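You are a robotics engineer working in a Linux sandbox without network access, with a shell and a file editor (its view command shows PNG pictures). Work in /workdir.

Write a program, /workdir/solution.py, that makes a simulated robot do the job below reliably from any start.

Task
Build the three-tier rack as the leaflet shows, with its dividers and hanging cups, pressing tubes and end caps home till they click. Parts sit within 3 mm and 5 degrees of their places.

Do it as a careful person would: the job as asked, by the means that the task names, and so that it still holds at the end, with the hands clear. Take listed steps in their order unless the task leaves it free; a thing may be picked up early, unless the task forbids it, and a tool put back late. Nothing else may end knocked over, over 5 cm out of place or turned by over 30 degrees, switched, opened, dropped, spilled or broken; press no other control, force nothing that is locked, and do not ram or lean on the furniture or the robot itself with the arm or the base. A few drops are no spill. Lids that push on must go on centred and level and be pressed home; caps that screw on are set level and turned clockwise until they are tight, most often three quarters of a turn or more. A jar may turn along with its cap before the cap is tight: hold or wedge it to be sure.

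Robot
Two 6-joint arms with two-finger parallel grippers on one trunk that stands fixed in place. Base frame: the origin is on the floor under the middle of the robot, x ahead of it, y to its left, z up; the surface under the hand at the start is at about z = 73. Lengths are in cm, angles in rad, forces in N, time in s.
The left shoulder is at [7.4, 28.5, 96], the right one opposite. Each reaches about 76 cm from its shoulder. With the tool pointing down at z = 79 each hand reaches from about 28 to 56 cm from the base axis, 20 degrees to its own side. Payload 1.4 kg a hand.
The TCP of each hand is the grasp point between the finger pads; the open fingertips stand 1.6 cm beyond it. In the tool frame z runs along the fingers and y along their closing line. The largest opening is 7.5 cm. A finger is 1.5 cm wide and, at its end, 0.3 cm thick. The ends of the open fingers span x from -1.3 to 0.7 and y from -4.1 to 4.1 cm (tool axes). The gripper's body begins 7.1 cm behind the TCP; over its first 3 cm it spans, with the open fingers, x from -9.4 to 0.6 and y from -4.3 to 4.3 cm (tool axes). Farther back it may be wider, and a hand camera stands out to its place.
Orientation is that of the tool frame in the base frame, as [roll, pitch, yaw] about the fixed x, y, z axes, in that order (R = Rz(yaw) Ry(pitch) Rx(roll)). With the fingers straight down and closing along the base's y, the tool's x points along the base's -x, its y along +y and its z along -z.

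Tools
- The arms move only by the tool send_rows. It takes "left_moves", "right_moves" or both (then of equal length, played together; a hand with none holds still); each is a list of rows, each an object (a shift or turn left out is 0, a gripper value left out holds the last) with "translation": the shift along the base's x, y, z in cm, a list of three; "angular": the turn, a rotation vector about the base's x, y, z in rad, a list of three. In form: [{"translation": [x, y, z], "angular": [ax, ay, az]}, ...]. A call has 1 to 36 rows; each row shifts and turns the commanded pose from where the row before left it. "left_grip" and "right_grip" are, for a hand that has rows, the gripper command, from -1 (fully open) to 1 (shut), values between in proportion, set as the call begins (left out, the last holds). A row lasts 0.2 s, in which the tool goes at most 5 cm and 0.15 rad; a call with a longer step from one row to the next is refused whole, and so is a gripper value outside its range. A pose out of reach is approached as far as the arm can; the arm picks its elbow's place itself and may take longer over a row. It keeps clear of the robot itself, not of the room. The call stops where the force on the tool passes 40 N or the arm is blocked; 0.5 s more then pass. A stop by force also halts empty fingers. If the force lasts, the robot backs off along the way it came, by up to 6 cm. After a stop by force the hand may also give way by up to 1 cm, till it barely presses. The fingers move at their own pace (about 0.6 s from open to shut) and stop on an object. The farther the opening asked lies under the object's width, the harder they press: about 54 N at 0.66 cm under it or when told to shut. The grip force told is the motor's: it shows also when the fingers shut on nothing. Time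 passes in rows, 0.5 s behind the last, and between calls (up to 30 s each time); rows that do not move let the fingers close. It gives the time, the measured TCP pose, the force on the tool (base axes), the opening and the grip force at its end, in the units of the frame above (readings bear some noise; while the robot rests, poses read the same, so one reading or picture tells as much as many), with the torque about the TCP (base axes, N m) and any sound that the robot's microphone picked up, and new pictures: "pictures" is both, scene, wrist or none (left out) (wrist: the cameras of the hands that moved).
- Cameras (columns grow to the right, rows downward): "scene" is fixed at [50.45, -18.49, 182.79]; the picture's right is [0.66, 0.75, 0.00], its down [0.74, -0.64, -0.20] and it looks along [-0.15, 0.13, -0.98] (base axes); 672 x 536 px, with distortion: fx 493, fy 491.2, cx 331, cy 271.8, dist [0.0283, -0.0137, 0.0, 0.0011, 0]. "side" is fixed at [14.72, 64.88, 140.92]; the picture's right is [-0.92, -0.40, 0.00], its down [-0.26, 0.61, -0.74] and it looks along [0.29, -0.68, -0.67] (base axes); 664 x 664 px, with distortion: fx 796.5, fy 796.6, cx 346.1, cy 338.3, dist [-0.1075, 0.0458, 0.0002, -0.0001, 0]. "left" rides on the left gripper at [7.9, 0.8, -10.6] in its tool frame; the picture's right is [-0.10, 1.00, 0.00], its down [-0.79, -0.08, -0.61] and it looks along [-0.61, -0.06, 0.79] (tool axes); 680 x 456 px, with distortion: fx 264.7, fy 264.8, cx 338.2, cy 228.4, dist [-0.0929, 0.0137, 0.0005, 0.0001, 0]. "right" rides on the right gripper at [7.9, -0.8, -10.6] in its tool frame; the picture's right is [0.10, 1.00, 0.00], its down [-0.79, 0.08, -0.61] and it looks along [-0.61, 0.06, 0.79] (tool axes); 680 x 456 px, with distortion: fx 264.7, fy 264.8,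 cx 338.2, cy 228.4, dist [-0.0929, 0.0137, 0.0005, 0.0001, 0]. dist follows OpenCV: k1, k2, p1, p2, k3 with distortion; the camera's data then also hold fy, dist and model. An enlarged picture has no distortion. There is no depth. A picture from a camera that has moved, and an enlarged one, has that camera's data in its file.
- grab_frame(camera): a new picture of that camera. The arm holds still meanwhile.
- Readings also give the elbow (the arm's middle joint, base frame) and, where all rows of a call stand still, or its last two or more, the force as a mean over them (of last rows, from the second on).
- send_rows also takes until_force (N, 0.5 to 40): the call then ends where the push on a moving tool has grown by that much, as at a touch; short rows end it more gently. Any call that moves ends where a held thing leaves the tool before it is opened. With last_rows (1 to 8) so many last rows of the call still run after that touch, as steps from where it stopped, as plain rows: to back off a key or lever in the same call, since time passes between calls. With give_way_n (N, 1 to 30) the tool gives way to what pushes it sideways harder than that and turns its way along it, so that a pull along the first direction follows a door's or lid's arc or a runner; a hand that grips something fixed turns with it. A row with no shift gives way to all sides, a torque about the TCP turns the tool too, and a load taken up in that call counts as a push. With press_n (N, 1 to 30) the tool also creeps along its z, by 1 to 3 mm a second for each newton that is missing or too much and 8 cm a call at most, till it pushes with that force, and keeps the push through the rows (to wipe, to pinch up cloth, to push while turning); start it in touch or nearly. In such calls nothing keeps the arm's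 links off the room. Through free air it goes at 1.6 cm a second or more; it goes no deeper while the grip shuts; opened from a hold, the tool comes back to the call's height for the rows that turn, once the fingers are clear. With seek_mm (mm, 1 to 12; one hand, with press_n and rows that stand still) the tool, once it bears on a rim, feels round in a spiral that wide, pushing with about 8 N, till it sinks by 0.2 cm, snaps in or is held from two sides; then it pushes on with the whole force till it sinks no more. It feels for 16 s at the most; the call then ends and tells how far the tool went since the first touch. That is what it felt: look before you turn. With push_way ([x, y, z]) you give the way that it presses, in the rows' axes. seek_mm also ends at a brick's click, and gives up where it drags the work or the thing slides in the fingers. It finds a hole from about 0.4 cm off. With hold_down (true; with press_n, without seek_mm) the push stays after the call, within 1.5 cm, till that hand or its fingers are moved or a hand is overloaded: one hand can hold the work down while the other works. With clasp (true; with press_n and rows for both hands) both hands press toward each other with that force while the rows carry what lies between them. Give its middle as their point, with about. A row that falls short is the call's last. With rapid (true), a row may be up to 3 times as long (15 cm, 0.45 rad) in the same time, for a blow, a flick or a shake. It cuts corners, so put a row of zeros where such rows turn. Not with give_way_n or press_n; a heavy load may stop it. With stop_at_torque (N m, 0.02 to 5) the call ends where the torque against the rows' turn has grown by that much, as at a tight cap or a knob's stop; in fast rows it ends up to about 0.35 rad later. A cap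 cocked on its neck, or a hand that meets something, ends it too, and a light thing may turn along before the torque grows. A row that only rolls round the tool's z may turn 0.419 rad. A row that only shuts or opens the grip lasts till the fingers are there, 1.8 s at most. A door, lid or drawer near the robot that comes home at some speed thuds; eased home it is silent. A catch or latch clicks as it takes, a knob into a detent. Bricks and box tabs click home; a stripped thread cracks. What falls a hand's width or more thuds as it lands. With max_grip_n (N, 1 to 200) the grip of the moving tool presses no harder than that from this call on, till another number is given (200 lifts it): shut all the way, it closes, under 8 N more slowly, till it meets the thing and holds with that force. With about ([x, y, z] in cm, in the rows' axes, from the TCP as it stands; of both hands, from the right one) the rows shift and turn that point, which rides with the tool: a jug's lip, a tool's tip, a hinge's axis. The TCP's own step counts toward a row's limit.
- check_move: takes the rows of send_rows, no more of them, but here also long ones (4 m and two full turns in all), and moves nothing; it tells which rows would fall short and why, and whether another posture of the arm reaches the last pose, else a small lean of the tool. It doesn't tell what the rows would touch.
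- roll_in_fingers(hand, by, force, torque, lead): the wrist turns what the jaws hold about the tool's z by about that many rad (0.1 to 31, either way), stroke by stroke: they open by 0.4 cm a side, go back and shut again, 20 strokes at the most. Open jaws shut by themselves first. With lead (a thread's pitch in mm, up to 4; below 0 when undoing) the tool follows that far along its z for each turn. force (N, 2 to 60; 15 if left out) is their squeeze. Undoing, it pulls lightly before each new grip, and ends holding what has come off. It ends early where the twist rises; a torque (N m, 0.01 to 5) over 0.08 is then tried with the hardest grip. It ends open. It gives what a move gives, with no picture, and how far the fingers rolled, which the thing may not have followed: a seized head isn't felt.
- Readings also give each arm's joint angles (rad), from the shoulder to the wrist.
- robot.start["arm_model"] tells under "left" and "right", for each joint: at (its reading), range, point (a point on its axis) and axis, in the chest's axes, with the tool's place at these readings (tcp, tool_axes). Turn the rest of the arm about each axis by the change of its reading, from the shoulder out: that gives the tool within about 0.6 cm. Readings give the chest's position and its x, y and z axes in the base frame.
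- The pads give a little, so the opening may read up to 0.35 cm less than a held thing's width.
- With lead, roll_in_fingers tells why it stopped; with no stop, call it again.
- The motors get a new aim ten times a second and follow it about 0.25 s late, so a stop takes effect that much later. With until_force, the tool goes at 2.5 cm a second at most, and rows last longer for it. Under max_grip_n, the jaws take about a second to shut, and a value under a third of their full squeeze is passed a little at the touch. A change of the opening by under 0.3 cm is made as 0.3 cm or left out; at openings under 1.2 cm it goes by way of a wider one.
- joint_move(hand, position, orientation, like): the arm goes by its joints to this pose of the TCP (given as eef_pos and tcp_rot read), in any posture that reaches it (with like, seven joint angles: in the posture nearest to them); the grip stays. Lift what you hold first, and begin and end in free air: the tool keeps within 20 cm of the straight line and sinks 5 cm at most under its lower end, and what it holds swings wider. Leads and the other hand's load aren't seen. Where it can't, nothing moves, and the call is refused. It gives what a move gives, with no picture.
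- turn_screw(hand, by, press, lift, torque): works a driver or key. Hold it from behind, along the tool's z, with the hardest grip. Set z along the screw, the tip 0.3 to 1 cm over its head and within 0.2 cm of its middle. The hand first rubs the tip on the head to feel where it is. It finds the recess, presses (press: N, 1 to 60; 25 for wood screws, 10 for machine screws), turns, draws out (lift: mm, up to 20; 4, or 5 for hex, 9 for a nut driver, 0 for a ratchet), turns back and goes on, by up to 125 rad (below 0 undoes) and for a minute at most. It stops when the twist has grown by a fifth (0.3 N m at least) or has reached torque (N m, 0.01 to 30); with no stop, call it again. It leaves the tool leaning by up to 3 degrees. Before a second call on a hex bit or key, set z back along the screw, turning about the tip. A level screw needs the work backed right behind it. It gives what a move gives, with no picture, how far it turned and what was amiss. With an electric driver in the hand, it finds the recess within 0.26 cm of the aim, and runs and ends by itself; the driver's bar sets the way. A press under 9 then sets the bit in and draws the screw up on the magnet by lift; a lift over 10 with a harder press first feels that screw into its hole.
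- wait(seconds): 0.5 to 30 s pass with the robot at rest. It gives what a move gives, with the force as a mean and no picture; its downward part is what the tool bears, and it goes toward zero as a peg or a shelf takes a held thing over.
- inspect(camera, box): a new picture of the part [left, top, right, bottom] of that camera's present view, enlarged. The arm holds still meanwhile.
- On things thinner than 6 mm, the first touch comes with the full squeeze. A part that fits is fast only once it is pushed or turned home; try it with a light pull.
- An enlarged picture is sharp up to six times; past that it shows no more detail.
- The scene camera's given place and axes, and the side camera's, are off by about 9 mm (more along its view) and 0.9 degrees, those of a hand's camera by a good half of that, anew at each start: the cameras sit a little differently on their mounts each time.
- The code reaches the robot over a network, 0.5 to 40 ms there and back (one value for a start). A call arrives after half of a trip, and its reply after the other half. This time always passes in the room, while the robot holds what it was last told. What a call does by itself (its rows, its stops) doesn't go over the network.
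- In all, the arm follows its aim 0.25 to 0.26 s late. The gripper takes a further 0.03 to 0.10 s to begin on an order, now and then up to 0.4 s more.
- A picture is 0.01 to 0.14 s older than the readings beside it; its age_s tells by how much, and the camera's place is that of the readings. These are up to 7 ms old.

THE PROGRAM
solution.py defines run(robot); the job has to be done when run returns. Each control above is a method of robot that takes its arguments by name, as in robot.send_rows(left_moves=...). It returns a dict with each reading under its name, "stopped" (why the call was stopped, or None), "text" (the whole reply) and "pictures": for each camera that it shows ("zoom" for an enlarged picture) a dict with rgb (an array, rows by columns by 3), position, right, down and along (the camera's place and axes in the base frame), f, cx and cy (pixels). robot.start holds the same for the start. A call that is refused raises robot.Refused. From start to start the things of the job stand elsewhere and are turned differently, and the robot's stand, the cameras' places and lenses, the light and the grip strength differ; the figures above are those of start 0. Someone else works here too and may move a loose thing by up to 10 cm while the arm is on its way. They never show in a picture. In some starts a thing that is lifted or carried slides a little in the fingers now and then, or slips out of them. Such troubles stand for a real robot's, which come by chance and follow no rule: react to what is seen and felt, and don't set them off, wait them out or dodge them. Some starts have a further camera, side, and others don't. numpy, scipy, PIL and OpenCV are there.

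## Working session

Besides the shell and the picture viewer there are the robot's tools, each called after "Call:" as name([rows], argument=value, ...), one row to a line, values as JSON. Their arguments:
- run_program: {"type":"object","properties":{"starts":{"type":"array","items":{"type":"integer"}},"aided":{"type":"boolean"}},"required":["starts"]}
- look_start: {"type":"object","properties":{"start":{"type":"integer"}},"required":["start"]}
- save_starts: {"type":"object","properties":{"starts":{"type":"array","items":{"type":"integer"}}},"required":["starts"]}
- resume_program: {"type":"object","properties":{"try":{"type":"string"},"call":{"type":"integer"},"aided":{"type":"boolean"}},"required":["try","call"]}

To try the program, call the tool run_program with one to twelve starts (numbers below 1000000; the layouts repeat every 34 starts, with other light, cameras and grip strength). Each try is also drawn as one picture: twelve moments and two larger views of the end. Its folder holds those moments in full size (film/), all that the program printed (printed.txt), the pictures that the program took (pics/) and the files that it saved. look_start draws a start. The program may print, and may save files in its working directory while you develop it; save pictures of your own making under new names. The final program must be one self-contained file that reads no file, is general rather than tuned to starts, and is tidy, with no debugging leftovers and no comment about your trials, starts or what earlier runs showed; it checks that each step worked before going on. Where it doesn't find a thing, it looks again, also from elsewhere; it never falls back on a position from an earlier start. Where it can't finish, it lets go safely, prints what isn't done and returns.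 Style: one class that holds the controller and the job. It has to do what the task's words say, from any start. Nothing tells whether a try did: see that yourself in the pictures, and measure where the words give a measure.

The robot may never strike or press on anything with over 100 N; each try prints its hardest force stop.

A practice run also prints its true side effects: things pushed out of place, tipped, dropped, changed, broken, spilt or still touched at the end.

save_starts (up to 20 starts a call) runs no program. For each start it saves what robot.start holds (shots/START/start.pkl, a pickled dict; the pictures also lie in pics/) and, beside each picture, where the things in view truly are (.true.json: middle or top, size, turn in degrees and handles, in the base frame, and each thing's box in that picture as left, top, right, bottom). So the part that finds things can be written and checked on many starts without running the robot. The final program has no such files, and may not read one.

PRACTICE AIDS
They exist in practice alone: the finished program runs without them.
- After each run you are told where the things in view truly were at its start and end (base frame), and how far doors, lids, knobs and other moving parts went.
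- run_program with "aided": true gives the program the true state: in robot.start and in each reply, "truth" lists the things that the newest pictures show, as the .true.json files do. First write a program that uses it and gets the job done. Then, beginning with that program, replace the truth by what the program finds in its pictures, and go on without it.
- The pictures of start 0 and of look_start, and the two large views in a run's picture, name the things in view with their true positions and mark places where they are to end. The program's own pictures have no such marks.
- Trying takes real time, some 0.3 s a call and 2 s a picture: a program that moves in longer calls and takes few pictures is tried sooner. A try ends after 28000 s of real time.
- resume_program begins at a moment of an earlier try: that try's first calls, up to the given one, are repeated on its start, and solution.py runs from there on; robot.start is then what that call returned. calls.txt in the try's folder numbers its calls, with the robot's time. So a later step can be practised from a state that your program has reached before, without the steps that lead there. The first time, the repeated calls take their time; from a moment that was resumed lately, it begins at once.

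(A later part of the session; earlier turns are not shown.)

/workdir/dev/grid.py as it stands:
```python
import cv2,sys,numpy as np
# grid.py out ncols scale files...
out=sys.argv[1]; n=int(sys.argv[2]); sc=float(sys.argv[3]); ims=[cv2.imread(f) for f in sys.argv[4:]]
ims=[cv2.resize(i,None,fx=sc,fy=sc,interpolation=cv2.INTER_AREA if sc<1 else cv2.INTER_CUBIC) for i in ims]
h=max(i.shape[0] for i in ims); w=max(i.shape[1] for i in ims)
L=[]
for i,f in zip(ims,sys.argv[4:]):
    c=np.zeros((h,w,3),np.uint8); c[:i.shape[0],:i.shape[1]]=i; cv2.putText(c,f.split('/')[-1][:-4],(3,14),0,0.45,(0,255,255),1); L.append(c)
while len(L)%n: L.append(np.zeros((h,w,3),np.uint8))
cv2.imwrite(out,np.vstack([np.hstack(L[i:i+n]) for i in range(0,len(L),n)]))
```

View /workdir/dev/g.png

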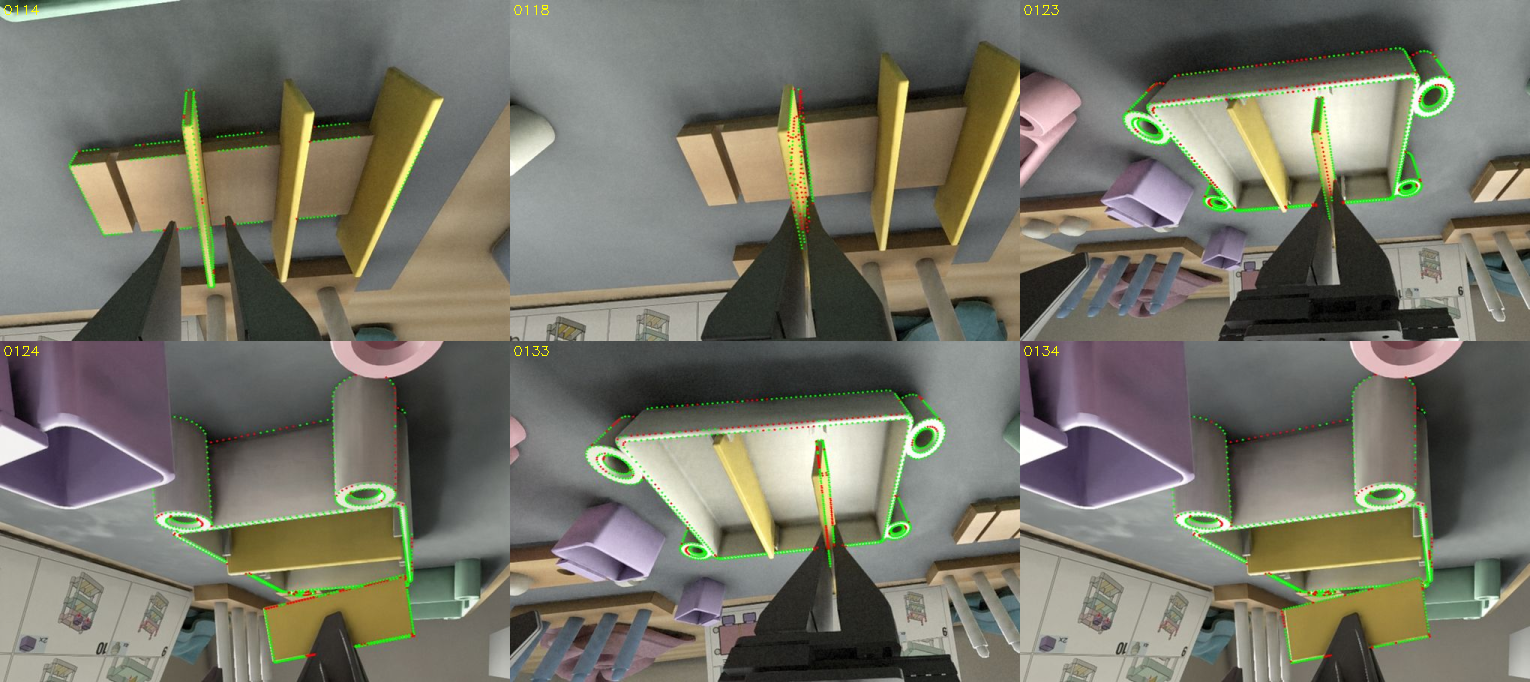

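```bash
cd /workdir && cat dev/src/b_vis.py; ls runs/018_start1/pics | head -8; ls runs/018_start1/pics | wc -l
```

```text
# ---------------------------------------------------------------- pictures

def lens(picture):
    """A picture with its lens data; camera points map to it by project."""
    rgb = picture["rgb"]
    return Record(rgb=rgb, size=np.array(rgb.shape[1::-1]), dist=picture.get("dist"), blurs={},
                  f=np.array([picture["f"], picture.get("fy", picture["f"])]),
                  c=np.array([picture["cx"], picture["cy"]]) - 0.5)


def camera_pose(picture):
    return frame([picture[k] for k in ("right", "down", "along")], picture["position"])


def project(view, points):
    u = points[..., :2] / np.maximum(points[..., 2:], 0.5)
    if view.dist is not None:
        k1, k2, p1, p2 = view.dist[:4]
        x, y = u[..., 0], u[..., 1]
        r2 = np.minimum(x * x + y * y, 4)
        k = 1 + k1 * r2 + k2 * r2 * r2
        u = np.stack([x * k + 2 * p1 * x * y + p2 * (r2 + 2 * x * x),
                      y * k + 2 * p2 * x * y + p1 * (r2 + 2 * y * y)], -1)
    return u * view.f + view.c


GAMMA = 1.8


def blurred(view, sigma):
    if sigma not in view.blurs:
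        view.blurs[sigma] = cv2.GaussianBlur(((view.rgb.astype(np.float32) + 20) / 128) ** GAMMA, (0, 0), sigma)
    return view.blurs[sigma]


def sample(image, pixels):
    pixels = pixels.astype(np.float32)
    return cv2.remap(image, pixels[..., 0], pixels[..., 1], cv2.INTER_LINEAR,
                     borderMode=cv2.BORDER_REPLICATE)


def hidden(points, blockers):
    """Which points, in camera axes, lie behind a (pose, solids) blocker."""
    out = np.zeros(len(points), bool)
    rays = unit(points)
    for T, solids in blockers:
        centres = apply(T, [s.centre for s in solids])
        radii = norm([s.half for s in solids], axis=1)
        near = (rays @ centres.T) ** 2 > (centres ** 2).sum(1) - radii ** 2
        for k in np.flatnonzero(near.any(0)):
            i = np.flatnonzero(near[:, k] & ~out)
            normals = solids[k].planes[:, :3] @ T[:3, :3].T
            room = normals @ T[:3, 3] - solids[k].planes[:, 3] - 0.04
            rate = points[i] @ normals.T
            t = room / np.where(abs(rate) < 1e-9, 1e-9, rate)
            out[i] = np.where(rate < 0, t, 0).max(1) < np.where(rate >= 0, t, 1).min(1)
    return out


def outline(view, T, edges, up, blockers=()):
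    """The edge points that show when the shape has pose T in camera axes.

    Each gets its normal in the picture, and the side that should be the
    brighter one because it faces up (0 where that is unknown).
    """
    eye = unit(inv(T)[:3, 3] - edges[:, :3])
    a, b = (eye * edges[:, 3:6]).sum(1), (eye * edges[:, 6:9]).sum(1)
    keep = np.where(edges[:, 9] > 0, np.maximum(a, b) > 0.03, a * b < 0)
    X = apply(T, edges[:, :3])
    u = project(view, X[keep])
    keep[keep] = (X[keep, 2] > 2) & (u > 4).all(1) & (u < view.size - 5).all(1)
    keep[keep] = ~hidden(apply(T, edges[keep, 10:]), blockers)
    edges, X, a, b = edges[keep], X[keep], a[keep], b[keep]
    tangent = unit(np.cross(edges[:, 3:6], edges[:, 6:9])) @ T[:3, :3].T
    tangent = unit(project(view, X + 0.02 * tangent) - project(view, X))
    l1, l2 = edges[:, 3:6] @ up, edges[:, 6:9] @ up
    light = np.where(a > 0.1, l1, 0.6 * (l2 < 0.6) * l2 / 0.6) - np.where(b > 0.1, l2, (l1 < 0.6) * l1)
    return Record(points=edges[:, :3], normals=tangent[:, ::-1] * (1, -1), kept=keep,
                  bright=np.sign(light) * (abs(light) > 0.25) * edges[:, 9])


def find_edges(view, pixels, line, reach):
    """Offset and contrast of the likeliest picture edge along each normal."""
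    sigma = 0.8 if reach < 4 else 1.2 if reach < 8 else 1.8
    steps = np.arange(-reach - 2, reach + 3)
    path = pixels[:, None] + steps[:, None] * line.normals[:, None]
    side = 2 * sigma * line.normals[:, None, ::-1] * (1, -1)
    strips = [sample(blurred(view, sigma), path + k * side) for k in (-1, 0, 1)]
    total = sum(strips)
    light = total.mean(1, keepdims=True) / 3 * GAMMA
    slope = (total[:, 2:] - total[:, :-2]) / 6 / light
    skew = (strips[2] - strips[0])[:, 1:-1] / (4 * sigma) / light
    strength = np.sqrt((slope ** 2).mean(-1)) * sigma
    merit = strength - 1.5 * np.sqrt((skew ** 2).mean(-1)) * sigma
    merit *= np.where(line.bright[:, None] * slope.mean(-1) < 0, 0.3, 1)
    peak = (strength[:, 1:-1] >= strength[:, :-2]) & (strength[:, 1:-1] > strength[:, 2:])
    merit = np.clip(merit[:, 1:-1], 0, 0.05) * peak
    best = (merit * np.exp(-1.4 * (steps[2:-2] / reach) ** 2)).argmax(1)
    rows = np.arange(len(pixels))
    a, b, c = (strength[rows, best + k] for k in range(3))
    fine = np.clip((a - c) / np.minimum(2 * (a - 2 * b + c), -1e-6), -0.5, 0.5)
    return best - reach + fine, merit[rows, best]


def edge_maps(view, shrink):
    """Edge strength for 16 signed and 8 unsigned directions, spread a little."""
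    key = "maps", shrink
    if key not in view.blurs:
        image = cv2.resize(cv2.log(blurred(view, 1.2)) / GAMMA, None, fx=1 / shrink, fy=1 / shrink,
                           interpolation=cv2.INTER_AREA)
        gx, gy = (cv2.Sobel(image, -1, *order, scale=1 / 8) for order in ((1, 0), (0, 1)))
        xx, yy, xy = (gx * gx).mean(-1), (gy * gy).mean(-1), (gx * gy).mean(-1)
        size = np.sqrt(np.hypot(xx - yy, 2 * xy))
        angle = np.arctan2(2 * xy, xx - yy) / 2
        angle += np.pi * (gx.mean(-1) * np.cos(angle) + gy.mean(-1) * np.sin(angle) < 0)
        sector, size = angle * 8 / np.pi, size ** 2 / (size ** 2 + 0.02 ** 2)
        maps = [size * np.clip(1.7 - abs((sector - k + 8) % 16 - 8), 0, 1) for k in range(16)]
        maps += [maps[k] + maps[k + 8] for k in range(8)]
        view.blurs[key] = np.stack([cv2.GaussianBlur(cv2.dilate(m.astype(np.float32), None), (0, 0), 0.8)
                                    for m in maps])
    return view.blurs[key]


def edge_score(view, shrink, points, line, pick):
    """Mean edge strength under each set of camera points."""
    maps = edge_maps(view, shrink)
    normals, bright = line.normals[pick], line.bright[pick]
    sector = np.round(np.arctan2(normals[:, 1], normals[:, 0]) * 8 / np.pi).astype(int)
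    sector = np.where(bright == 0, 16 + sector % 8, (sector + 8 * (bright < 0)) % 16)
    u = np.floor((project(view, points) + 0.5) / shrink).astype(int)
    return maps[sector, u[..., 1].clip(0, maps.shape[1] - 1), u[..., 0].clip(0, maps.shape[2] - 1)].mean(-1)


def coarse_search(view, T, cov, line, blur):
    """The best twist out of rounds of random ones, drawn ever closer."""
    rng = np.random.default_rng(0)
    pick = rng.permutation(len(line.points))[:130]
    root = np.linalg.cholesky(cov)
    draws = 1.3 * rng.normal(size=(3000 if blur > 12 else 600, 6))
    for shrink in (8, 6, 4, 4, 2, 2)[0 if blur > 30 else 2 if blur > 8 else 4:]:
        x = draws @ root.T
        turn = T[:3, :3] @ Rotation.from_rotvec(x[:, 3:]).as_matrix()
        points = line.points[pick] @ turn.transpose(0, 2, 1) + apply(T, x[:, :3])[:, None]
        score = edge_score(view, shrink, points, line, pick) - 0.002 * (draws ** 2).sum(1)
        best = draws[np.argsort(-score)[:25]]
        spread = 0.4 * np.cov(best.T) + 0.0004 * np.eye(6)
        draws = np.r_[best, best[rng.integers(0, 12, 700)] + rng.multivariate_normal(np.zeros(6), spread, 700)]
    return root @ draws[0]


def pixel_rates(view, T, line):
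    """The edge points' pixels, and their motion along the normals per twist."""
    X = apply(T, line.points)
    u = project(view, X)
    rate = np.stack([((project(view, X + 1e-3 * e) - u) * line.normals).sum(1) for e in np.eye(3)], 1)
    rate = 1e3 * rate @ T[:3, :3]
    return u, np.c_[rate, np.cross(line.points, rate)]


def fit_shape(view, prior, cov, edges, up, blockers):
    """Fits a shape's pose in camera axes, given a prior and its covariance.

    blockers(T) lists what may hide the shape when it has pose T. The result
    holds the share of edge points that were found, and what the picture says
    about the twist from the prior, in information form.
    """
    line = outline(view, prior, edges, up, blockers(prior))
    if len(line.points) < 25:
        return None
    cov = cov + 1e-8 * np.eye(6)
    rates = pixel_rates(view, prior, line)[1]
    blur = np.sqrt(((rates @ cov) * rates).sum(1).mean())
    x = coarse_search(view, prior, cov, line, blur) if blur > 2 else np.zeros(6)
    T = prior @ pose(x[:3], x[3:])
    for stage, reach in enumerate((7, 5, 4, 3, 3)):
        if stage == 3 or (stage == 0 and blur > 2):
            line = outline(view, T, edges, up, blockers(T))
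            if len(line.points) < 25:
                return None
        u, rates = pixel_rates(view, T, line)
        offset, merit = find_edges(view, u, line, reach)
        x, step = twist(inv(prior) @ T), np.zeros(6)
        for _ in range(4):
            miss = offset - rates @ step
            weight = np.minimum(merit / 0.02, 1) ** 2 / (1 + (miss / (0.2 * reach)) ** 2) ** 1.5
            weight /= 1.5 + len(weight) / 150
            info = (rates.T * weight) @ rates
            pull = (rates.T * weight) @ (offset + rates @ x)
            step = np.linalg.solve(info + inv(cov), pull) - x
        T = T @ pose(step[:3], step[3:])
    found = (abs(offset - rates @ step) < 1.6) & (merit > 0.005)
    x = x + step
    return Record(T=T, info=info, pull=pull, quality=found.mean(), found=found, line=line,
                  surprise=np.sqrt(x @ inv(cov) @ x), blur=blur)


TINTS = {"mat": (0, 0, 0), "shade": (0, 0, -0.12), "wood": (0.23, -0.3, 0.02), "cream": (0.04, -0.08, 0.13),
         "white": (0.08, -0.12, 0.02), "green": (-0.23, -0.16, 0.04), "pink": (0.33, 0.05, 0.08),
         "yellow": (0.22, -0.62, -0.02), "blue": (-0.1, 0.1, -0.03), "purple": (0.15, 0.24, -0.05)}


def tints(view):
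    """For each pixel, red and blue against green, and a little of the brightness."""
    logs = cv2.log(cv2.GaussianBlur(view.rgb.astype(np.float32) + 4, (0, 0), 0.7))
    return logs @ np.float32([(1, 0, 0.08), (-1, -1, 0.08), (0, 1, 0.08)])


def likeness(view, tint):
    """For each pixel, the odds that it has this tint rather than another, given the mat's grey."""
    if tint not in view.blurs:
        seen = tints(view) - view.eye.grey
        odds = {name: 1 / (0.002 + ((seen - np.float32(t)) ** 2).sum(-1)) ** 3 for name, t in TINTS.items()}
        view.blurs[tint] = sum(odds[name] for name in tint.split()) / sum(odds.values())
    return view.blurs[tint]


def silhouette(view, things):
    """The pixels that (pose, solids) things cover."""
    mask = np.zeros(view.size[::-1], np.uint8)
    for T, solids in things:
        for X in (apply(T, s.points) for s in solids):
            if X[:, 2].min() > 1:
                u = project(view, X).clip(-2000, 3000) * 8
                cv2.fillConvexPoly(mask, cv2.convexHull(u.round().astype(np.int32)), 1, shift=3)
    return mask > 0


def raster(a, b, z=0.0, step=0.4):
    """A level grid of points with half sides a and b."""
    return np.stack(np.broadcast_arrays(np.arange(-a, a, step)[:, None], np.arange(-b, b, step), z), -1)


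def patches(image, sides, yaws, rim):
    """For each pixel, how much brighter than its rim a rectangle there is at best, and at which yaw."""
    half = int(norm(sides) / 2 + rim + 1)
    x, y = np.mgrid[-half:half + 1, -half:half + 1]
    scores = []
    for yaw in yaws:
        w = (x + 1j * y) * np.exp(-1j * yaw)
        out = np.maximum(abs(w.real) - sides[0] / 2, abs(w.imag) - sides[1] / 2)
        inner, outer = (out < 0) & (out > -rim), (out > 0) & (out < rim)
        scores.append(cv2.filter2D(image, -1, inner / inner.sum() - outer / outer.sum(),
                                   borderType=cv2.BORDER_CONSTANT))
    return np.max(scores, 0), yaws[np.argmax(scores, 0)]
000_left.json
000_left.png
000_right.json
000_right.png
000_scene.json
000_scene.png
000_side.json
000_side.png
210
```

```bash
cd /workdir && sed -n 1,258p dev/src/a_geom.py | awk 'NR>=95'
```

```text
    A row holds the point, the normals of its two faces, whether the edge is
    sharp, and the point at which its visibility is tested.
    """
    V = np.array(rings)
    W = np.roll(V, -1, 1)
    normal = unit(np.cross(W[:-1] - V[1:], W[1:] - V[:-1]))
    middle = (V[:-1] + V[1:] + W[:-1] + W[1:]) / 4
    around = V[1:-1], W[1:-1], normal[:-1], normal[1:], middle[1:] - middle[:-1]
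    across = V[:-1], V[1:], np.roll(normal, 1, 1), normal, middle - np.roll(middle, 1, 1)
    A, B, n1, n2, step = (np.r_[a.reshape(-1, 3), b.reshape(-1, 3)] for a, b in zip(around, across))
    bend = (n1 * n2).sum(1)
    convex = ((n2 - n1) * step).sum(1) > 1e-4
    count = np.maximum(np.round(norm(B - A, axis=1) / pitch), 1).astype(int) * convex
    i = np.repeat(np.arange(len(A)), count)
    t = (np.arange(len(i)) - (np.cumsum(count) - count)[i] + 0.5) / count[i]
    P = A[i] + t[:, None] * (B - A)[i]
    return np.c_[P, n1[i], n2[i], bend[i] < np.cos(35 * DEG), P]


def corners(low, high):
    return np.array(list(product(*zip(low, high))), float)


def solid(points):
    """The convex hull of points, as bounding planes and as a bounding box."""
    low, high = points.min(0), points.max(0)
    return Record(planes=np.unique(ConvexHull(points).equations.round(4), axis=0), points=points,
                  centre=(low + high) / 2, half=(high - low) / 2)


def skin(points, pitch):
    """Points about a pitch apart all over the convex hull of points."""
    cloud = [points]
    for triangle in points[ConvexHull(points).simplices]:
        n = int(2 * norm(triangle - np.roll(triangle, 1, 0), axis=1).max() / pitch) + 1
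        cloud.append(np.array([(i, j, n - i - j) for i in range(n + 1) for j in range(n + 1 - i)]) @ triangle / n)
    cloud = np.vstack(cloud)
    return cloud[np.unique((cloud / pitch).round(), axis=0, return_index=True)[1]]


def shape(edges, *bodies):
    """Edges to be fitted, and convex bodies that hide and obstruct."""
    points = np.vstack(bodies)
    low, high = points.min(0), points.max(0)
    return Record(edges=np.vstack(edges or [np.zeros((0, 13))]), solids=[solid(body) for body in bodies],
                  box=corners(low, high), centre=(low + high) / 2, points=points)


def fence(T, low, high):
    """A box to keep off, as a (pose, shape) pair."""
    return T, shape([], corners(low, high))


def block(a, b, low, high, centre=(0, 0)):
    square = np.array([(1, 1), (-1, 1), (-1, -1), (1, -1)])
    return [np.c_[centre + square * (a, b) * k, np.full(4, z)]
            for k, z in ((0, low), (1, low), (1, high), (0, high))]


def walls(a, b, thick, height):
    """The floor and the four walls of an open box, as convex bodies."""
    wall = [corners((a - thick, 0.3 - b, 0), (a, b - 0.3, height)),
            corners((0.3 - a, b - thick, 0), (a - 0.3, b, height))]
    floor = corners((0.3 - a, 0.3 - b, 0), (a - 0.3, b - 0.3, 0.3))
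    return wall + [w * (-1, -1, 1) for w in wall] + [floor]


def turned(*sections):
    """A round part from the (radius, height) outlines of its convex sections."""
    outline = [point for section in sections for point in section]
    outline = [(0, outline[0][1])] + outline + [(0, outline[-1][1])]
    return shape([loft([ring(r, z) for r, z in outline], 0.15)],
                 *(np.vstack([ring(r, z, count=8) for r, z in section]) for section in sections))


TRAY_HEIGHT, TRAY_FLOOR = 3.6, 0.4
SOCKETS = [(x * 8.975, y * 4.0) for x, y in product((1, -1), repeat=2)]


def tray_shape():
    """Its origin is the middle of the bottom; the long walls run along x."""
    a, b, thick, top = 8.0, 5.5, 0.25, TRAY_HEIGHT
    edges = [loft([rounded(a - 1, b - 1, 0.6, 0), rounded(a, b, 0.6, 0), rounded(a, b, 0.6, top - 0.03),
                   rounded(a - thick, b - thick, 0.35, top - 0.03),
                   rounded(a - thick, b - thick, 0.35, TRAY_FLOOR)], 0.3)]
    edges[0] = edges[0][(abs(edges[0][:, 0]) < a - 0.1) | (abs(abs(edges[0][:, 1]) - 4) > 0.9)]
    bodies = walls(a, b, thick, top - 0.03)
    for centre in SOCKETS:
        outline = (0.765, 0), (1.175, 0), (1.175, top), (0.765, top), (0.57, top - 0.18), (0.57, 2)
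        socket = loft([ring(r, z, centre) for r, z in outline])
        socket[socket[:, 2] > top - 0.2, 12] = top
        edges.append(socket[abs(socket[:, 0]) > a + 0.1])
        bodies.append(np.r_[ring(1.175, 0, centre, 10), ring(1.175, top, centre, 10)])
    return shape(edges, *bodies)


def tube_shape(length):
    """Its origin is the middle of the lower shoulder."""
    return turned([(0.33, -1.5), (0.55, -1.27), (0.55, 0)], [(0.8, 0), (0.8, length)],
                  [(0.55, length), (0.55, length + 0.8), (0.3, length + 1.2)])


def cap_shape():
    """Its origin is the middle of the head's underside; the dome shows no creases."""
    cap = turned([(0.38, -1.2), (0.55, -1.0), (0.55, 0)], [(1.05, 0), (1.05, 1.2), (0.85, 1.6), (0.4, 1.8)])
    cap.edges[cap.edges[:, 2] > 0.5, 9] = 0
    return cap


def cup_shape():
    """Its origin is the middle of the bottom; the hook is on the +y side."""
    a, b, thick, rim, top = 2.5, 1.69, 0.23, 4.54, 4.84
    body = [rounded(a - 1, b - 1, 0.48, 0), rounded(a, b, 0.48, 0), rounded(a, b, 0.48, rim),
            rounded(a - thick, b - thick, 0.25, rim), rounded(a - thick, b - thick, 0.25, 0.3)]
    roof, lip = block(1.41, 0.48, top - 0.25, top, (0, 1.925)), block(1.41, 0.13, 3, top - 0.25, (0, 2.275))
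    hook = np.r_[loft(roof, 0.1), loft(lip, 0.1)]
    hook = hook[(abs(hook[:, 2] - top + 0.25) > 0.01) | (hook[:, 1] < 2.1)]
    hook = hook[(hook[:, 2] > 3.6) | (hook[:, 1] > 2.4)]
    return shape([loft(body, 0.15), hook], *walls(a, b, thick, rim), np.vstack(roof), np.vstack(lip))


def slab_shape(a, b, height, bevel=0):
    rings = block(a - bevel, b - bevel, bevel, height - bevel)
    return shape([loft(rings)], corners((-a, -b, 0), (a, b, height)))


FINGER = [(-4.55, 1.02, -4.76, 1.72), (-1.4, 0.83, -2.73, 0.63), (0.2, 0.71, -1.72, 0.41), (1.55, 0.63, -0.49, 0.28)]


def finger_rings(width):
    """Sections of the +y finger, from FINGER's height, two sides and thickness."""
    return [np.array([(near, width / 2 + thick, z), (far, width / 2 + 0.3 * thick, z),
                      (far, width / 2, z), (near, width / 2, z)]) for z, near, far, thick in FINGER]


def finger_edges(width):
    """The fingers' outline as their own camera sees it."""
    rings = finger_rings(width)
    edges = loft(rings + [np.tile(rings[-1].mean(0), (4, 1))], 0.1)
    x, y, z = edges[:, :3].T
    edges = edges[np.where(x > 0, y > width / 2 + 0.01, z > -2.5)]
    return np.r_[edges, edges * np.r_[np.tile((1, -1, 1), 3), 1, 1, -1, 1]]


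@cache
def hand_shape(width, side):
    """Fingers, gripper body, wrist motors, and last the camera on its stick."""
    y = width / 2
    rings = [corners((-9.5, y, -7.6), (1.0, y + 2.7, -6))] + finger_rings(width)
    rings[1][1, 1] = y + 1.9
    finger = [np.r_[rings[0], rings[1]], np.r_[rings[1], rings[2]],
              np.r_[rings[2], rings[4], rings[4] + (0, 0, 0.05)]]
    return shape([], *finger, *(f * (1, -1, 1) for f in finger),
                 corners((-9.5, -4.6, -9.4), (1.0, 4.6, -6.8)), corners((-7.6, -3.3, -22), (-1.2, 3.3, -9)),
                 corners((-2, side * 0.8 - 0.7, -13.5), (8, side * 0.8 + 0.7, -12)),
                 corners((6.9, side * 0.8 - 1.4, -14.1), (10.3, side * 0.8 + 1.4, -10.6)))


@cache
def hand_skin(side):
    """Points on the shut hand, and how each moves as the fingers open."""
    points = [skin(s.points, pitch) for s, pitch in zip(hand_shape(0, side).solids, (2, 1.2, 0.6) * 2 + (2.5, 3, 2, 2))]
    opening = np.repeat([0.5] * 3 + [-0.5] * 3 + [0] * 4, list(map(len, points)))
    return np.vstack(points), opening[:, None] * (0, 1, 0)
```

```bash
cd /workdir && cat dev/devlib.py; head -c 600 runs/018_start1/pics/*118*.json; echo; awk '$1>=101 && $1<=131' runs/018_start4/log.txt | grep -v "tray n" | cut -c1-150
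```

```text
"""dev helpers used by hooks"""
import pickle,json,time,os,sys
import numpy as np
np.set_printoptions(precision=3,suppress=True,linewidth=190)
class Logged:
    """robot proxy: counts calls and keeps light copies of the replies"""
    def __init__(s,robot,keep=False):
        s.robot=robot; s.start=robot.start; s.Refused=robot.Refused; s.n=0; s.log=[]; s.keep=keep; s.tag=''; s.last=robot.start
    def __getattr__(s,name):
        def call(**kw):
            r=getattr(s.robot,name)(**kw); s.n+=1
            if 'time_s' in r: s.last=r
            if s.keep: s.log.append(dict(n=s.n,name=name,tag=s.tag,kw=kw,r=r,last={k:v for k,v in s.last.items() if k!='pictures'}))
            return r
        return call
{"position": [26.5, -25.39, 83.51], "right": [-0.9716, 0.2304, 0.0534], "down": [0.0209, -0.1411, 0.9898], "along": [0.2355, 0.9629, 0.1322], "f": 506.4, "cx": 424.3, "cy": 494.5, "age_s": 0.094}
 101   149    fit left divider n 111 q 0.93 s 1.0 blur 4.2 [-0.002  0.128  0.079 -0.009  0.009 -0.002]
 101   149 INSERT divider left [33.799 -4.937 77.034] z [ 0.183 -0.008 -0.983] strain 0.0
 103   160   grip right 7.5 -> 7.5 0.0
 105   167    fit left divider n 123 q 0.84 s 1.1 blur 1.5 [-0.005 -0.125 -0.021 -0.002 -0.     0.002]
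 106   167    fit right divider n 139 q 0.87 s 1.1 blur 3.4 [-0.014 -0.019 -0.005  0.006 -0.001 -0.001]
 107   168   glide left miss [ 0.303 -0.068  0.291] F [-0.  0. -0.] dq [ 3.  1. 10. -5. -4. -2.]
 108   168    fit left divider n 112 q 0.82 s 0.3 blur 0.5 [ 0.002  0.002  0.002 -0.001 -0.     0.001]
 109   168    fit right divider n 162 q 0.73 s 0.9 blur 0.9 [-0.007 -0.021  0.006  0.002 -0.001 -0.   ]
 109   168    fitW right divider n 175 q 0.85 s 1.6 blur 10.8 [-0.301  0.021 -0.008  0.003 -0.004 -0.05 ]
 110   170   glide left miss [-0.126  0.226 -0.16 ] F [ 0.  2. -0.] dq [ 5.  1.  4. -6.  0.  8.]
 111   170    fit left divider n 111 q 0.86 s 3.5 blur 4.1 [ 0.302 -0.057  0.034 -0.004  0.007  0.044]
 112   170    fit right divider n 175 q 0.86 s 1.3 blur 1.0 [ 0.005  0.017  0.031 -0.003 -0.    -0.   ]
 113   172   glide left miss [ 0.089 -0.312  1.029] F [ 1. -1.  5.] dq [  4.  17.  20. -28.   5.   4.]
 113   172 AGAIN divider
 114   173   glide left miss [-0.129 -0.033 -0.459] F [ 0.  0. -1.] dq [  4. -12.   7.  -6.   5.   4.]
 115   173    fit left divider n 123 q 0.84 s 0.6 blur 2.8 [-0.008  0.001  0.004 -0.002 -0.004  0.006]
 116   173    fit right divider n 174 q 0.87 s 0.3 blur 2.6 [-0.002 -0.016  0.008 -0.003 -0.    -0.001]
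 117   175   glide left miss [ 0.16  -0.084  0.064] F [ 0. -2.  0.] dq [  4. -12.  10.  -3.  -0.  -3.]
 118   175    fit left divider n 124 q 0.84 s 0.1 blur 0.6 [-0.     0.001  0.    -0.    -0.     0.   ]
 119   175    fit right divider n 175 q 0.85 s 0.3 blur 0.9 [-0.001  0.005 -0.006 -0.001 -0.    -0.   ]
 120   177   glide left miss [-0.01   0.025  0.536] F [-1. -1.  1.] dq [ 3.  4.  4. -7. -3. -3.]
 121   178   glide left miss [ 0.346 -0.076  0.414] F [ 1. -1. -0.] dq [  5.  -4.  12.   0. -10.  -1.]
 122   180   glide left miss [ 0.148 -0.016  0.639] F [-1.  2.  0.] dq [  0.   9.  -2.   4. -16.   0.]
 123   182   glide left miss [0.054 0.002 0.675] F [1. 0. 1.] dq [ -0.   9.   0.  -4. -14.  -1.]
 124   183   push 3.0 at [-0.132  0.141 -0.584] z 77.246 F [-2.  1.  1.] {}
 125   184   push 0.0 at [-0.051  0.063 -0.011] z 77.235 F [ 0. -0. -1.] {}
 126   185   grip left 2.4 -> 2.42 0.1
 127   187   glide left miss [ 0.077  0.222 -0.309] F [ 1.  1. -1.] dq [  5.  -2. -10.  10.   2.   5.]
 128   187    fit left divider n 171 q 0.87 s 0.8 blur 2.9 [ 0.059 -0.061 -0.05   0.003 -0.003 -0.002]
 129   187    fit right divider n 119 q 0.54 s 1.4 blur 3.8 [ 0.015  0.053 -0.17  -0.001  0.002 -0.   ]
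 129   187    fitW right divider n 119 q 0.91 s 2.1 blur 14.5 [-0.176 -0.044 -0.165 -0.007  0.08   0.018]
 129   187 seated divider [-0.215 -0.079  0.025] [-0.005  0.082  0.018]
 130   187    fit left divider n 169 q 0.92 s 2.8 blur 4.4 [ 0.151  0.021 -0.035  0.004 -0.068 -0.017]
 131   187    fit right divider n 118 q 0.64 s 0.6 blur 0.7 [-0.005  0.005 -0.011  0.     0.001 -0.   ]
 131   187    fitW right divider n 119 q 0.86 s 1.8 blur 14.0 [-0.197 -0.021  0.037 -0.002  0.073  0.014]
 131   187 seated divider [-0.265 -0.074  0.017] [-0.004  0.087  0.016]
 131   187 TROUBLE the divider does not sit in its place
 131   187 PICK divider left [33.918 -4.91  77.078] z [ 0.169  0.088 -0.982] strain 0.0 cost 0.169 w 0.4 to [34.031 -4.892 73.778 -0.001 -0.001 -1.562
 131   187   grip left 2.4 -> 2.42 0.1
```

```bash
cd /workdir && grep -E "^ *(11[0-9]|12[0-9]|13[0-9]|14[0-6]) " runs/018_start7/log.txt | grep -v -E "tray n|holder" | cut -c1-130 | head -60
```

```text
 110   174   glide left miss [-0.037 -0.109  0.157] F [-2. -0. -0.] dq [-4.  5. -1. -2. -3. -5.]
 111   174    fit left divider n 144 q 0.86 s 0.4 blur 3.2 [ 0.019 -0.011  0.01  -0.    -0.002 -0.001]
 112   175   glide left miss [-0.055  0.094  0.076] F [ 0. -0.  1.] dq [-2.  8. -3. -4. -4. -6.]
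 113   176   grip left 0 -> 0.3 50.1
 114   178   glide left miss [-0.128 -0.049 -0.361] F [ 0.  0. -0.] dq [ -2. -11.   4.  -3.  -0.   2.]
 115   178    fit left divider n 134 q 0.81 s 0.6 blur 4.0 [-0.009 -0.14   0.009 -0.008  0.005  0.001]
 115   178 INSERT divider left [34.168 -4.215 77.178] z [ 0.179 -0.003 -0.984] strain 0.0
 117   188   grip right 7.5 -> 7.47 0.1
 119   196    fit left divider n 132 q 0.74 s 0.5 blur 1.3 [-0.008 -0.028  0.057  0.     0.001  0.002]
 119   196    fitW left divider n 104 q 0.53 s 1.9 blur 9.2 [ 0.231 -0.107  0.126 -0.024 -0.065 -0.038]
 120   196    fit right divider n 140 q 0.85 s 1.7 blur 3.8 [-0.011 -0.007 -0.122  0.001  0.001 -0.001]
 121   197   glide left miss [-0.04  -0.055  0.365] F [ 0. -0.  1.] dq [ 0.  8.  2. -7.  3. -5.]
 122   197    fit left divider n 134 q 0.85 s 0.3 blur 0.5 [ 0.     0.003  0.003 -0.     0.     0.001]
 123   197    fit right divider n 176 q 0.88 s 1.6 blur 1.0 [-0.007 -0.051  0.033 -0.002 -0.    -0.   ]
 124   200   glide left miss [ 0.114 -0.095 -0.006] F [ 0.  1. -1.] dq [ -1.   0.  14. -15.   1.  -6.]
 125   201   glide left miss [ 0.469 -0.08  -0.233] F [ 1. -1.  1.] dq [ 6. -5. 13.  0.  1. -1.]
 126   203   glide left miss [ 0.312 -0.038  1.156] F [-2.  2.  5.] dq [ -1.  30.  11. -25. -11.  -3.]
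 126   203 AGAIN divider
 127   205   glide left miss [ 0.034  0.064 -0.522] F [ 0.  0. -0.] dq [ 3. -5.  0.  2.  8.  1.]
 128   205    fit left divider n 133 q 0.81 s 0.4 blur 2.4 [-0.005  0.     0.026 -0.001  0.002  0.002]
 129   205    fit right divider n 175 q 0.79 s 0.9 blur 2.9 [-0.008 -0.003  0.024  0.008 -0.001  0.001]
 129   205    fitW right divider n 156 q 0.83 s 0.6 blur 12.3 [ 0.03   0.009  0.03   0.014  0.004 -0.022]
 130   206   glide left miss [-0.122  0.235 -0.222] F [-0.  0. -1.] dq [ 3. -8. -4. -0.  7.  6.]
 131   206    fit left divider n 132 q 0.80 s 0.3 blur 0.5 [ 0.002  0.003  0.003 -0.    -0.     0.   ]
 131   206    fitW left divider n 125 q 0.80 s 0.5 blur 8.2 [-0.008 -0.167  0.133 -0.015 -0.004  0.   ]
 132   206    fit right divider n 176 q 0.75 s 0.7 blur 0.9 [ 0.003 -0.002 -0.007  0.002  0.    -0.   ]
 132   206    fitW right divider n 155 q 0.78 s 0.4 blur 11.5 [-0.051  0.004 -0.019  0.007  0.014 -0.01 ]
 133   207   glide left miss [ 0.13  -0.086  0.254] F [ 0. -1.  0.] dq [ 2. -3. -3.  0.  1.  1.]
 134   207    fit left divider n 131 q 0.81 s 0.2 blur 0.4 [-0.002  0.001  0.001 -0.    -0.     0.   ]
 135   207    fit right divider n 175 q 0.79 s 0.6 blur 0.8 [-0.001 -0.013  0.004  0.001 -0.    -0.   ]
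 135   207    fitW right divider n 155 q 0.85 s 1.1 blur 11.4 [-0.105  0.031 -0.024  0.014  0.02  -0.038]
 136   210   glide left miss [ 0.279 -0.141  0.341] F [-1.  2. -0.] dq [ 4.  3.  1.  3. -2.  4.]
 137   211   glide left miss [ 0.743 -0.218  0.219] F [ 2. -1.  0.] dq [10. -6. 10. 11. -4.  9.]
 138   213   glide left miss [ 0.575 -0.197  1.217] F [-1.  1.  4.] dq [  1.  23.   3.  -4. -20.  -1.]
 138   213 AGAIN divider
 139   214   glide left miss [ 0.208  0.036 -0.205] F [ 1. -1. -0.] dq [  7. -10.   1.   5.   5.   6.]
 140   214    fit left divider n 131 q 0.84 s 0.2 blur 2.4 [-0.001 -0.006  0.019 -0.002 -0.001 -0.   ]
 141   214    fit right divider n 176 q 0.70 s 0.9 blur 2.6 [ 0.002 -0.006 -0.027  0.004  0.     0.   ]
 141   214    fitW right divider n 176 q 0.75 s 0.5 blur 12.0 [ 0.08   0.001 -0.015  0.007 -0.006 -0.018]
 142   216   glide left miss [-0.049 -0.024 -0.019] F [ 0. -1. -1.] dq [ 6. -8. -5. 11.  4.  4.]
 143   216    fit left divider n 132 q 0.83 s 0.2 blur 0.6 [-0.     0.002  0.003 -0.     0.     0.   ]
 144   216    fit right divider n 175 q 0.81 s 0.5 blur 0.9 [-0.002 -0.005 -0.012  0.001  0.     0.   ]
 145   218   glide left miss [ 0.081 -0.192  1.069] F [0. 1. 3.] dq [  4.  11.   7. -11.   3.   1.]
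 145   218 AGAIN divider
 146   219   glide left miss [-0.105  0.06   0.005] F [ 1. -0. -1.] dq [ 4. -9. -3.  4.  3. -0.]
 146   219 TROUBLE the divider does not go in
```

```bash
cd /workdir && awk '$1>=284 && $1<=297' runs/018_start8/log.txt | cut -c1-170; echo; awk '$1>=192 && $1<=262' runs/018_start3/log.txt | grep -v -E "tray n|fit" | cut -c1-150
```

```text
 284   462    fit right green tray n 643 q 0.74 s 0.7 blur 2.3 [-0.014  0.021  0.026 -0.    -0.001  0.001]
 284   462    fitW right green tray n 608 q 0.72 s 0.3 blur 21.2 [ 0.026 -0.092 -0.04  -0.002  0.004 -0.006]
 284   462    fit right divider n 122 q 0.84 s 0.6 blur 3.3 [ 0.008  0.01  -0.067 -0.004 -0.001 -0.001]
 284   462 seated divider [0.008 0.021 0.076] [ 0.002 -0.005  0.002]
 284   462 PICK blue tube right [ 55.283 -17.62   80.935] z [ 0.642 -0.008 -0.767] strain 0.0 cost 0.381 w 1.6 to [38.042  8.432 90.592  0.001  0.008  1.574]
 285   464   grip right 3.6 -> 3.58 0.0
 287   468    fit right holder n 148 q 0.91 s 2.3 blur 6.4 [ 0.251 -0.362 -0.04  -0.004 -0.     0.002]
 287   468    fit right blue tube n 178 q 0.96 s 1.1 blur 4.4 [ 0.091  0.006 -0.063 -0.001 -0.001 -0.001]
 288   470   glide right miss [ 3.548 -5.462  2.659] F [-5. -1. -1.] dq [ 117.  -91.  316. -344.  -89. -304.]
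 289   470    fit right holder n 129 q 0.96 s 0.4 blur 3.3 [ 0.008  0.017  0.012 -0.     0.001  0.001]
 289   470    fit right blue tube n 192 q 0.92 s 0.7 blur 3.6 [-0.033  0.007 -0.015 -0.001  0.005 -0.   ]
 290   471   glide right miss [ 2.942 -3.868  3.36 ] F [-2. -0.  0.] dq [ 115.  -78.  301. -342. -101. -309.]
 290   471 TROUBLE the fingers do not get to the blue tube
 290   471   grip right 3.6 -> 3.58 0.1
 291   474   glide right miss [ 3.693 -5.399  2.727] F [-1.  0. -1.] dq [ 119. -214.  504. -443.  -49. -306.]
 291   474 PICK blue tube right [ 55.36  -17.658  80.916] z [ 0.639 -0.008 -0.769] strain 0.0 cost 0.686 w 1.6 to [37.992  8.425 90.605  0.001  0.008  1.574]
 291   474   grip right 3.6 -> 3.58 0.1
 293   476    fit right holder n 145 q 0.88 s 1.3 blur 5.5 [ 0.127  0.016  0.016 -0.002 -0.001  0.005]
 293   476    fit right blue tube n 178 q 0.94 s 0.8 blur 3.7 [ 0.053  0.007 -0.048 -0.002 -0.001 -0.001]
 294   478   glide right miss [ 3.422 -5.472  2.495] F [-2. -1.  0.] dq [ 117.  -94.  318. -346.  -88. -306.]
 295   478    fit right holder n 135 q 0.94 s 2.1 blur 3.2 [ 0.036 -0.184  0.012 -0.     0.    -0.002]
 295   478    fit right blue tube n 177 q 0.94 s 0.6 blur 3.5 [ 0.057 -0.013 -0.022  0.    -0.001  0.001]
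 296   480   glide right miss [ 2.987 -3.848  3.371] F [-2.  0.  1.] dq [ 116.  -79.  302. -341.  -96. -306.]
 296   480 TROUBLE the fingers do not get to the blue tube
 296   480   grip right 3.6 -> 3.58 0.1
 297   482   glide right miss [ 3.703 -5.513  2.72 ] F [ 0.  0. -1.] dq [ 120. -207.  492. -432.  -51. -306.]
 297   482 PICK blue tube right [ 55.382 -17.666  80.808] z [ 0.865 -0.009 -0.503] strain 0.0 cost 0.939 w 1.6 to [37.988  8.427 90.608 -0.004  0.007  0.265]
 297   482   grip right 3.6 -> 3.58 0.2

 192   284   glide left miss [-0.199 -0.044 -0.051] F [-0.  0. -0.] dq [-6.  5. -2. -1. -4. -3.]
 195   285   glide left miss [ 0.045  0.008 -0.045] F [-1.  0.  0.] dq [-3.  5. -6.  4.  1. -2.]
 198   286   glide left miss [ 0.049 -0.032  0.065] F [-1.  1. -0.] dq [-4.  6. -4.  3. -1. -0.]
 199   288   glide left miss [ 0.028 -0.05   0.834] F [ 1. -1.  5.] dq [ -4.  17.  12. -21.  -0.  -1.]
 200   289   push 3.0 at [-0.017 -0.043 -0.015] z 86.76 F [-2.  1.  2.] {}
 201   290   push 5.5 at [-0.028 -0.008 -0.068] z 86.692 F [-3.  2.  5.] {}
 202   292   push 0.0 at [-0.004 -0.151  0.204] z 86.896 F [ 1. -2.  0.] {}
 202   292 AGAIN white tube
 203   293   glide left miss [-0.095  0.011 -0.398] F [ 0.  0. -1.] dq [-4. -4. -8. 10. -6. -4.]
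 206   294   glide left miss [-0.016 -0.036 -0.027] F [ 1. -0. -1.] dq [-5. -7. -6.  9. -8. -5.]
 209   295   glide left miss [ 0.038 -0.06   0.158] F [ 0. -0.  0.] dq [ -6.  -4.  -5.   9. -10.  -5.]
 212   296   glide left miss [-0.141  0.028  0.   ] F [-1. -0. -1.] dq [-7. -3. -7.  6. -6. -5.]
 215   298   glide left miss [ 0.012 -0.068  0.152] F [-0.  0. -0.] dq [-7. -2. -2.  3. -4. -4.]
 216   300   glide left miss [ 0.092 -0.071  0.784] F [1. 0. 4.] dq [ -5.  10.   8. -12.   1.  -1.]
 217   301   push 3.0 at [ 0.043 -0.165  0.015] z 86.73 F [ 0. -0.  4.] {}
 218   302   push 5.5 at [ 0.139 -0.031 -0.077] z 86.654 F [-1.  2.  4.] {}
 219   303   push 0.0 at [ 0.063 -0.18   0.114] z 86.767 F [-0.  1.  1.] {}
 219   303 AGAIN white tube
 220   304   glide left miss [-0.083 -0.02  -0.225] F [0. 0. 0.] dq [-3. -3. -4.  6. -4. -3.]
 223   305   glide left miss [ 0.     0.055 -0.099] F [-1.  0. -1.] dq [-4. -6. -3.  3. -8. -2.]
 226   307   glide left miss [ 0.135 -0.221  0.817] F [ 1. -1.  4.] dq [ -4.   2.  17. -15.  -6.  -4.]
 227   308   push 3.0 at [-0.022 -0.005 -0.067] z 86.683 F [-0.  1.  4.] {}
 228   310   push 5.5 at [ 0.085  0.076 -0.01 ] z 86.672 F [ 0. -0.  5.] {}
 229   311   push 0.0 at [-0.046 -0.161  0.166] z 86.838 F [ 2. -1.  0.] {}
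 229   311 AGAIN white tube
 230   312   glide left miss [-0.113 -0.045 -0.339] F [ 1. -1. -1.] dq [-5. -3. -8. 11. -7. -7.]
 230   312 TROUBLE the white tube does not go in
 231   314   glide left miss [-0.099 -0.069 -0.409] F [ 1. -1. -1.] dq [ -2.  -2. -14.  16.   2.   0.]
 231   314 PICK white tube left [31.875 -4.771 90.684] z [-0.244 -0.436 -0.866] strain 0.0 cost 0.04 w 1.44 to [31.964 -4.891 77.092 -0.002 -0.002 -2.
 231   314 INSERT white tube left [32.085 -4.661 85.332] z [-0.244 -0.439 -0.864] strain 0.0
 232   315   grip right 7.5 -> 7.49 0.0
 235   316   glide left miss [-0.125 -0.15   0.278] F [-1.  0. -0.] dq [ -8.  10.  -4.   4. -10.  -6.]
 238   318   glide left miss [-0.05  -0.033 -0.133] F [-0.  0.  0.] dq [-9.  8. -7.  9. -9. -6.]
 241   319   glide left miss [-0.011  0.103 -0.107] F [-2.  0. -2.] dq [ -8.   8. -11.  10.  -9.  -3.]
 244   321   glide left miss [ 0.088 -0.121  0.834] F [0. 1. 4.] dq [ -8.  17.   8. -12.  -8. -10.]
 245   322   push 3.0 at [ 0.022 -0.162 -0.03 ] z 86.733 F [-1.  1.  4.] {}
 246   323   push 5.5 at [ 0.069 -0.091 -0.031] z 86.702 F [-1.  0.  6.] {}
 247   324   push 0.0 at [-0.008 -0.188  0.133] z 86.835 F [ 2. -2.  1.] {}
 247   324 AGAIN white tube
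 248   325   glide left miss [-0.029 -0.096 -0.296] F [-1.  1. -0.] dq [-4. -6. -2.  7. -4. -3.]
 251   326   glide left miss [-0.008  0.038 -0.195] F [ 1.  0. -1.] dq [ -5. -13.   2.   3.  -8.  -2.]
 254   328   glide left miss [ 0.036 -0.023  0.228] F [ 1. -0. -1.] dq [ -6.  -8.   3.   2. -11.  -1.]
 257   329   glide left miss [-0.001 -0.033  0.117] F [ 1. -0. -1.] dq [ -6.  -3.  -1.   6. -11.  -6.]
 260   330   glide left miss [-0.055 -0.102  0.112] F [ 0. -0. -0.] dq [ -8.   2.  -5.  13. -11. -11.]
 261   332   glide left miss [-0.093  0.21   0.523] F [0. 1. 2.] dq [ -7.  12.   0.  -8. -11. -12.]
 262   333   push 3.0 at [-0.095  0.216 -0.593] z 85.856 F [-0. -0.  1.] {}
```

```bash
cd /workdir && python3 dev/grid.py dev/g.png 3 0.75 runs/018_start4/ov/{0128,0129,0131}.jpg runs/018_start8/ov/028[6-9].jpg runs/018_start8/ov/029[2-3].jpg; ls runs/018_start8/ov/02[89]*
```

```text
runs/018_start8/ov/0283.jpg
runs/018_start8/ov/0284.jpg
runs/018_start8/ov/0287.jpg
runs/018_start8/ov/0289.jpg
runs/018_start8/ov/0293.jpg
runs/018_start8/ov/0295.jpg
runs/018_start8/ov/0299.jpg
```

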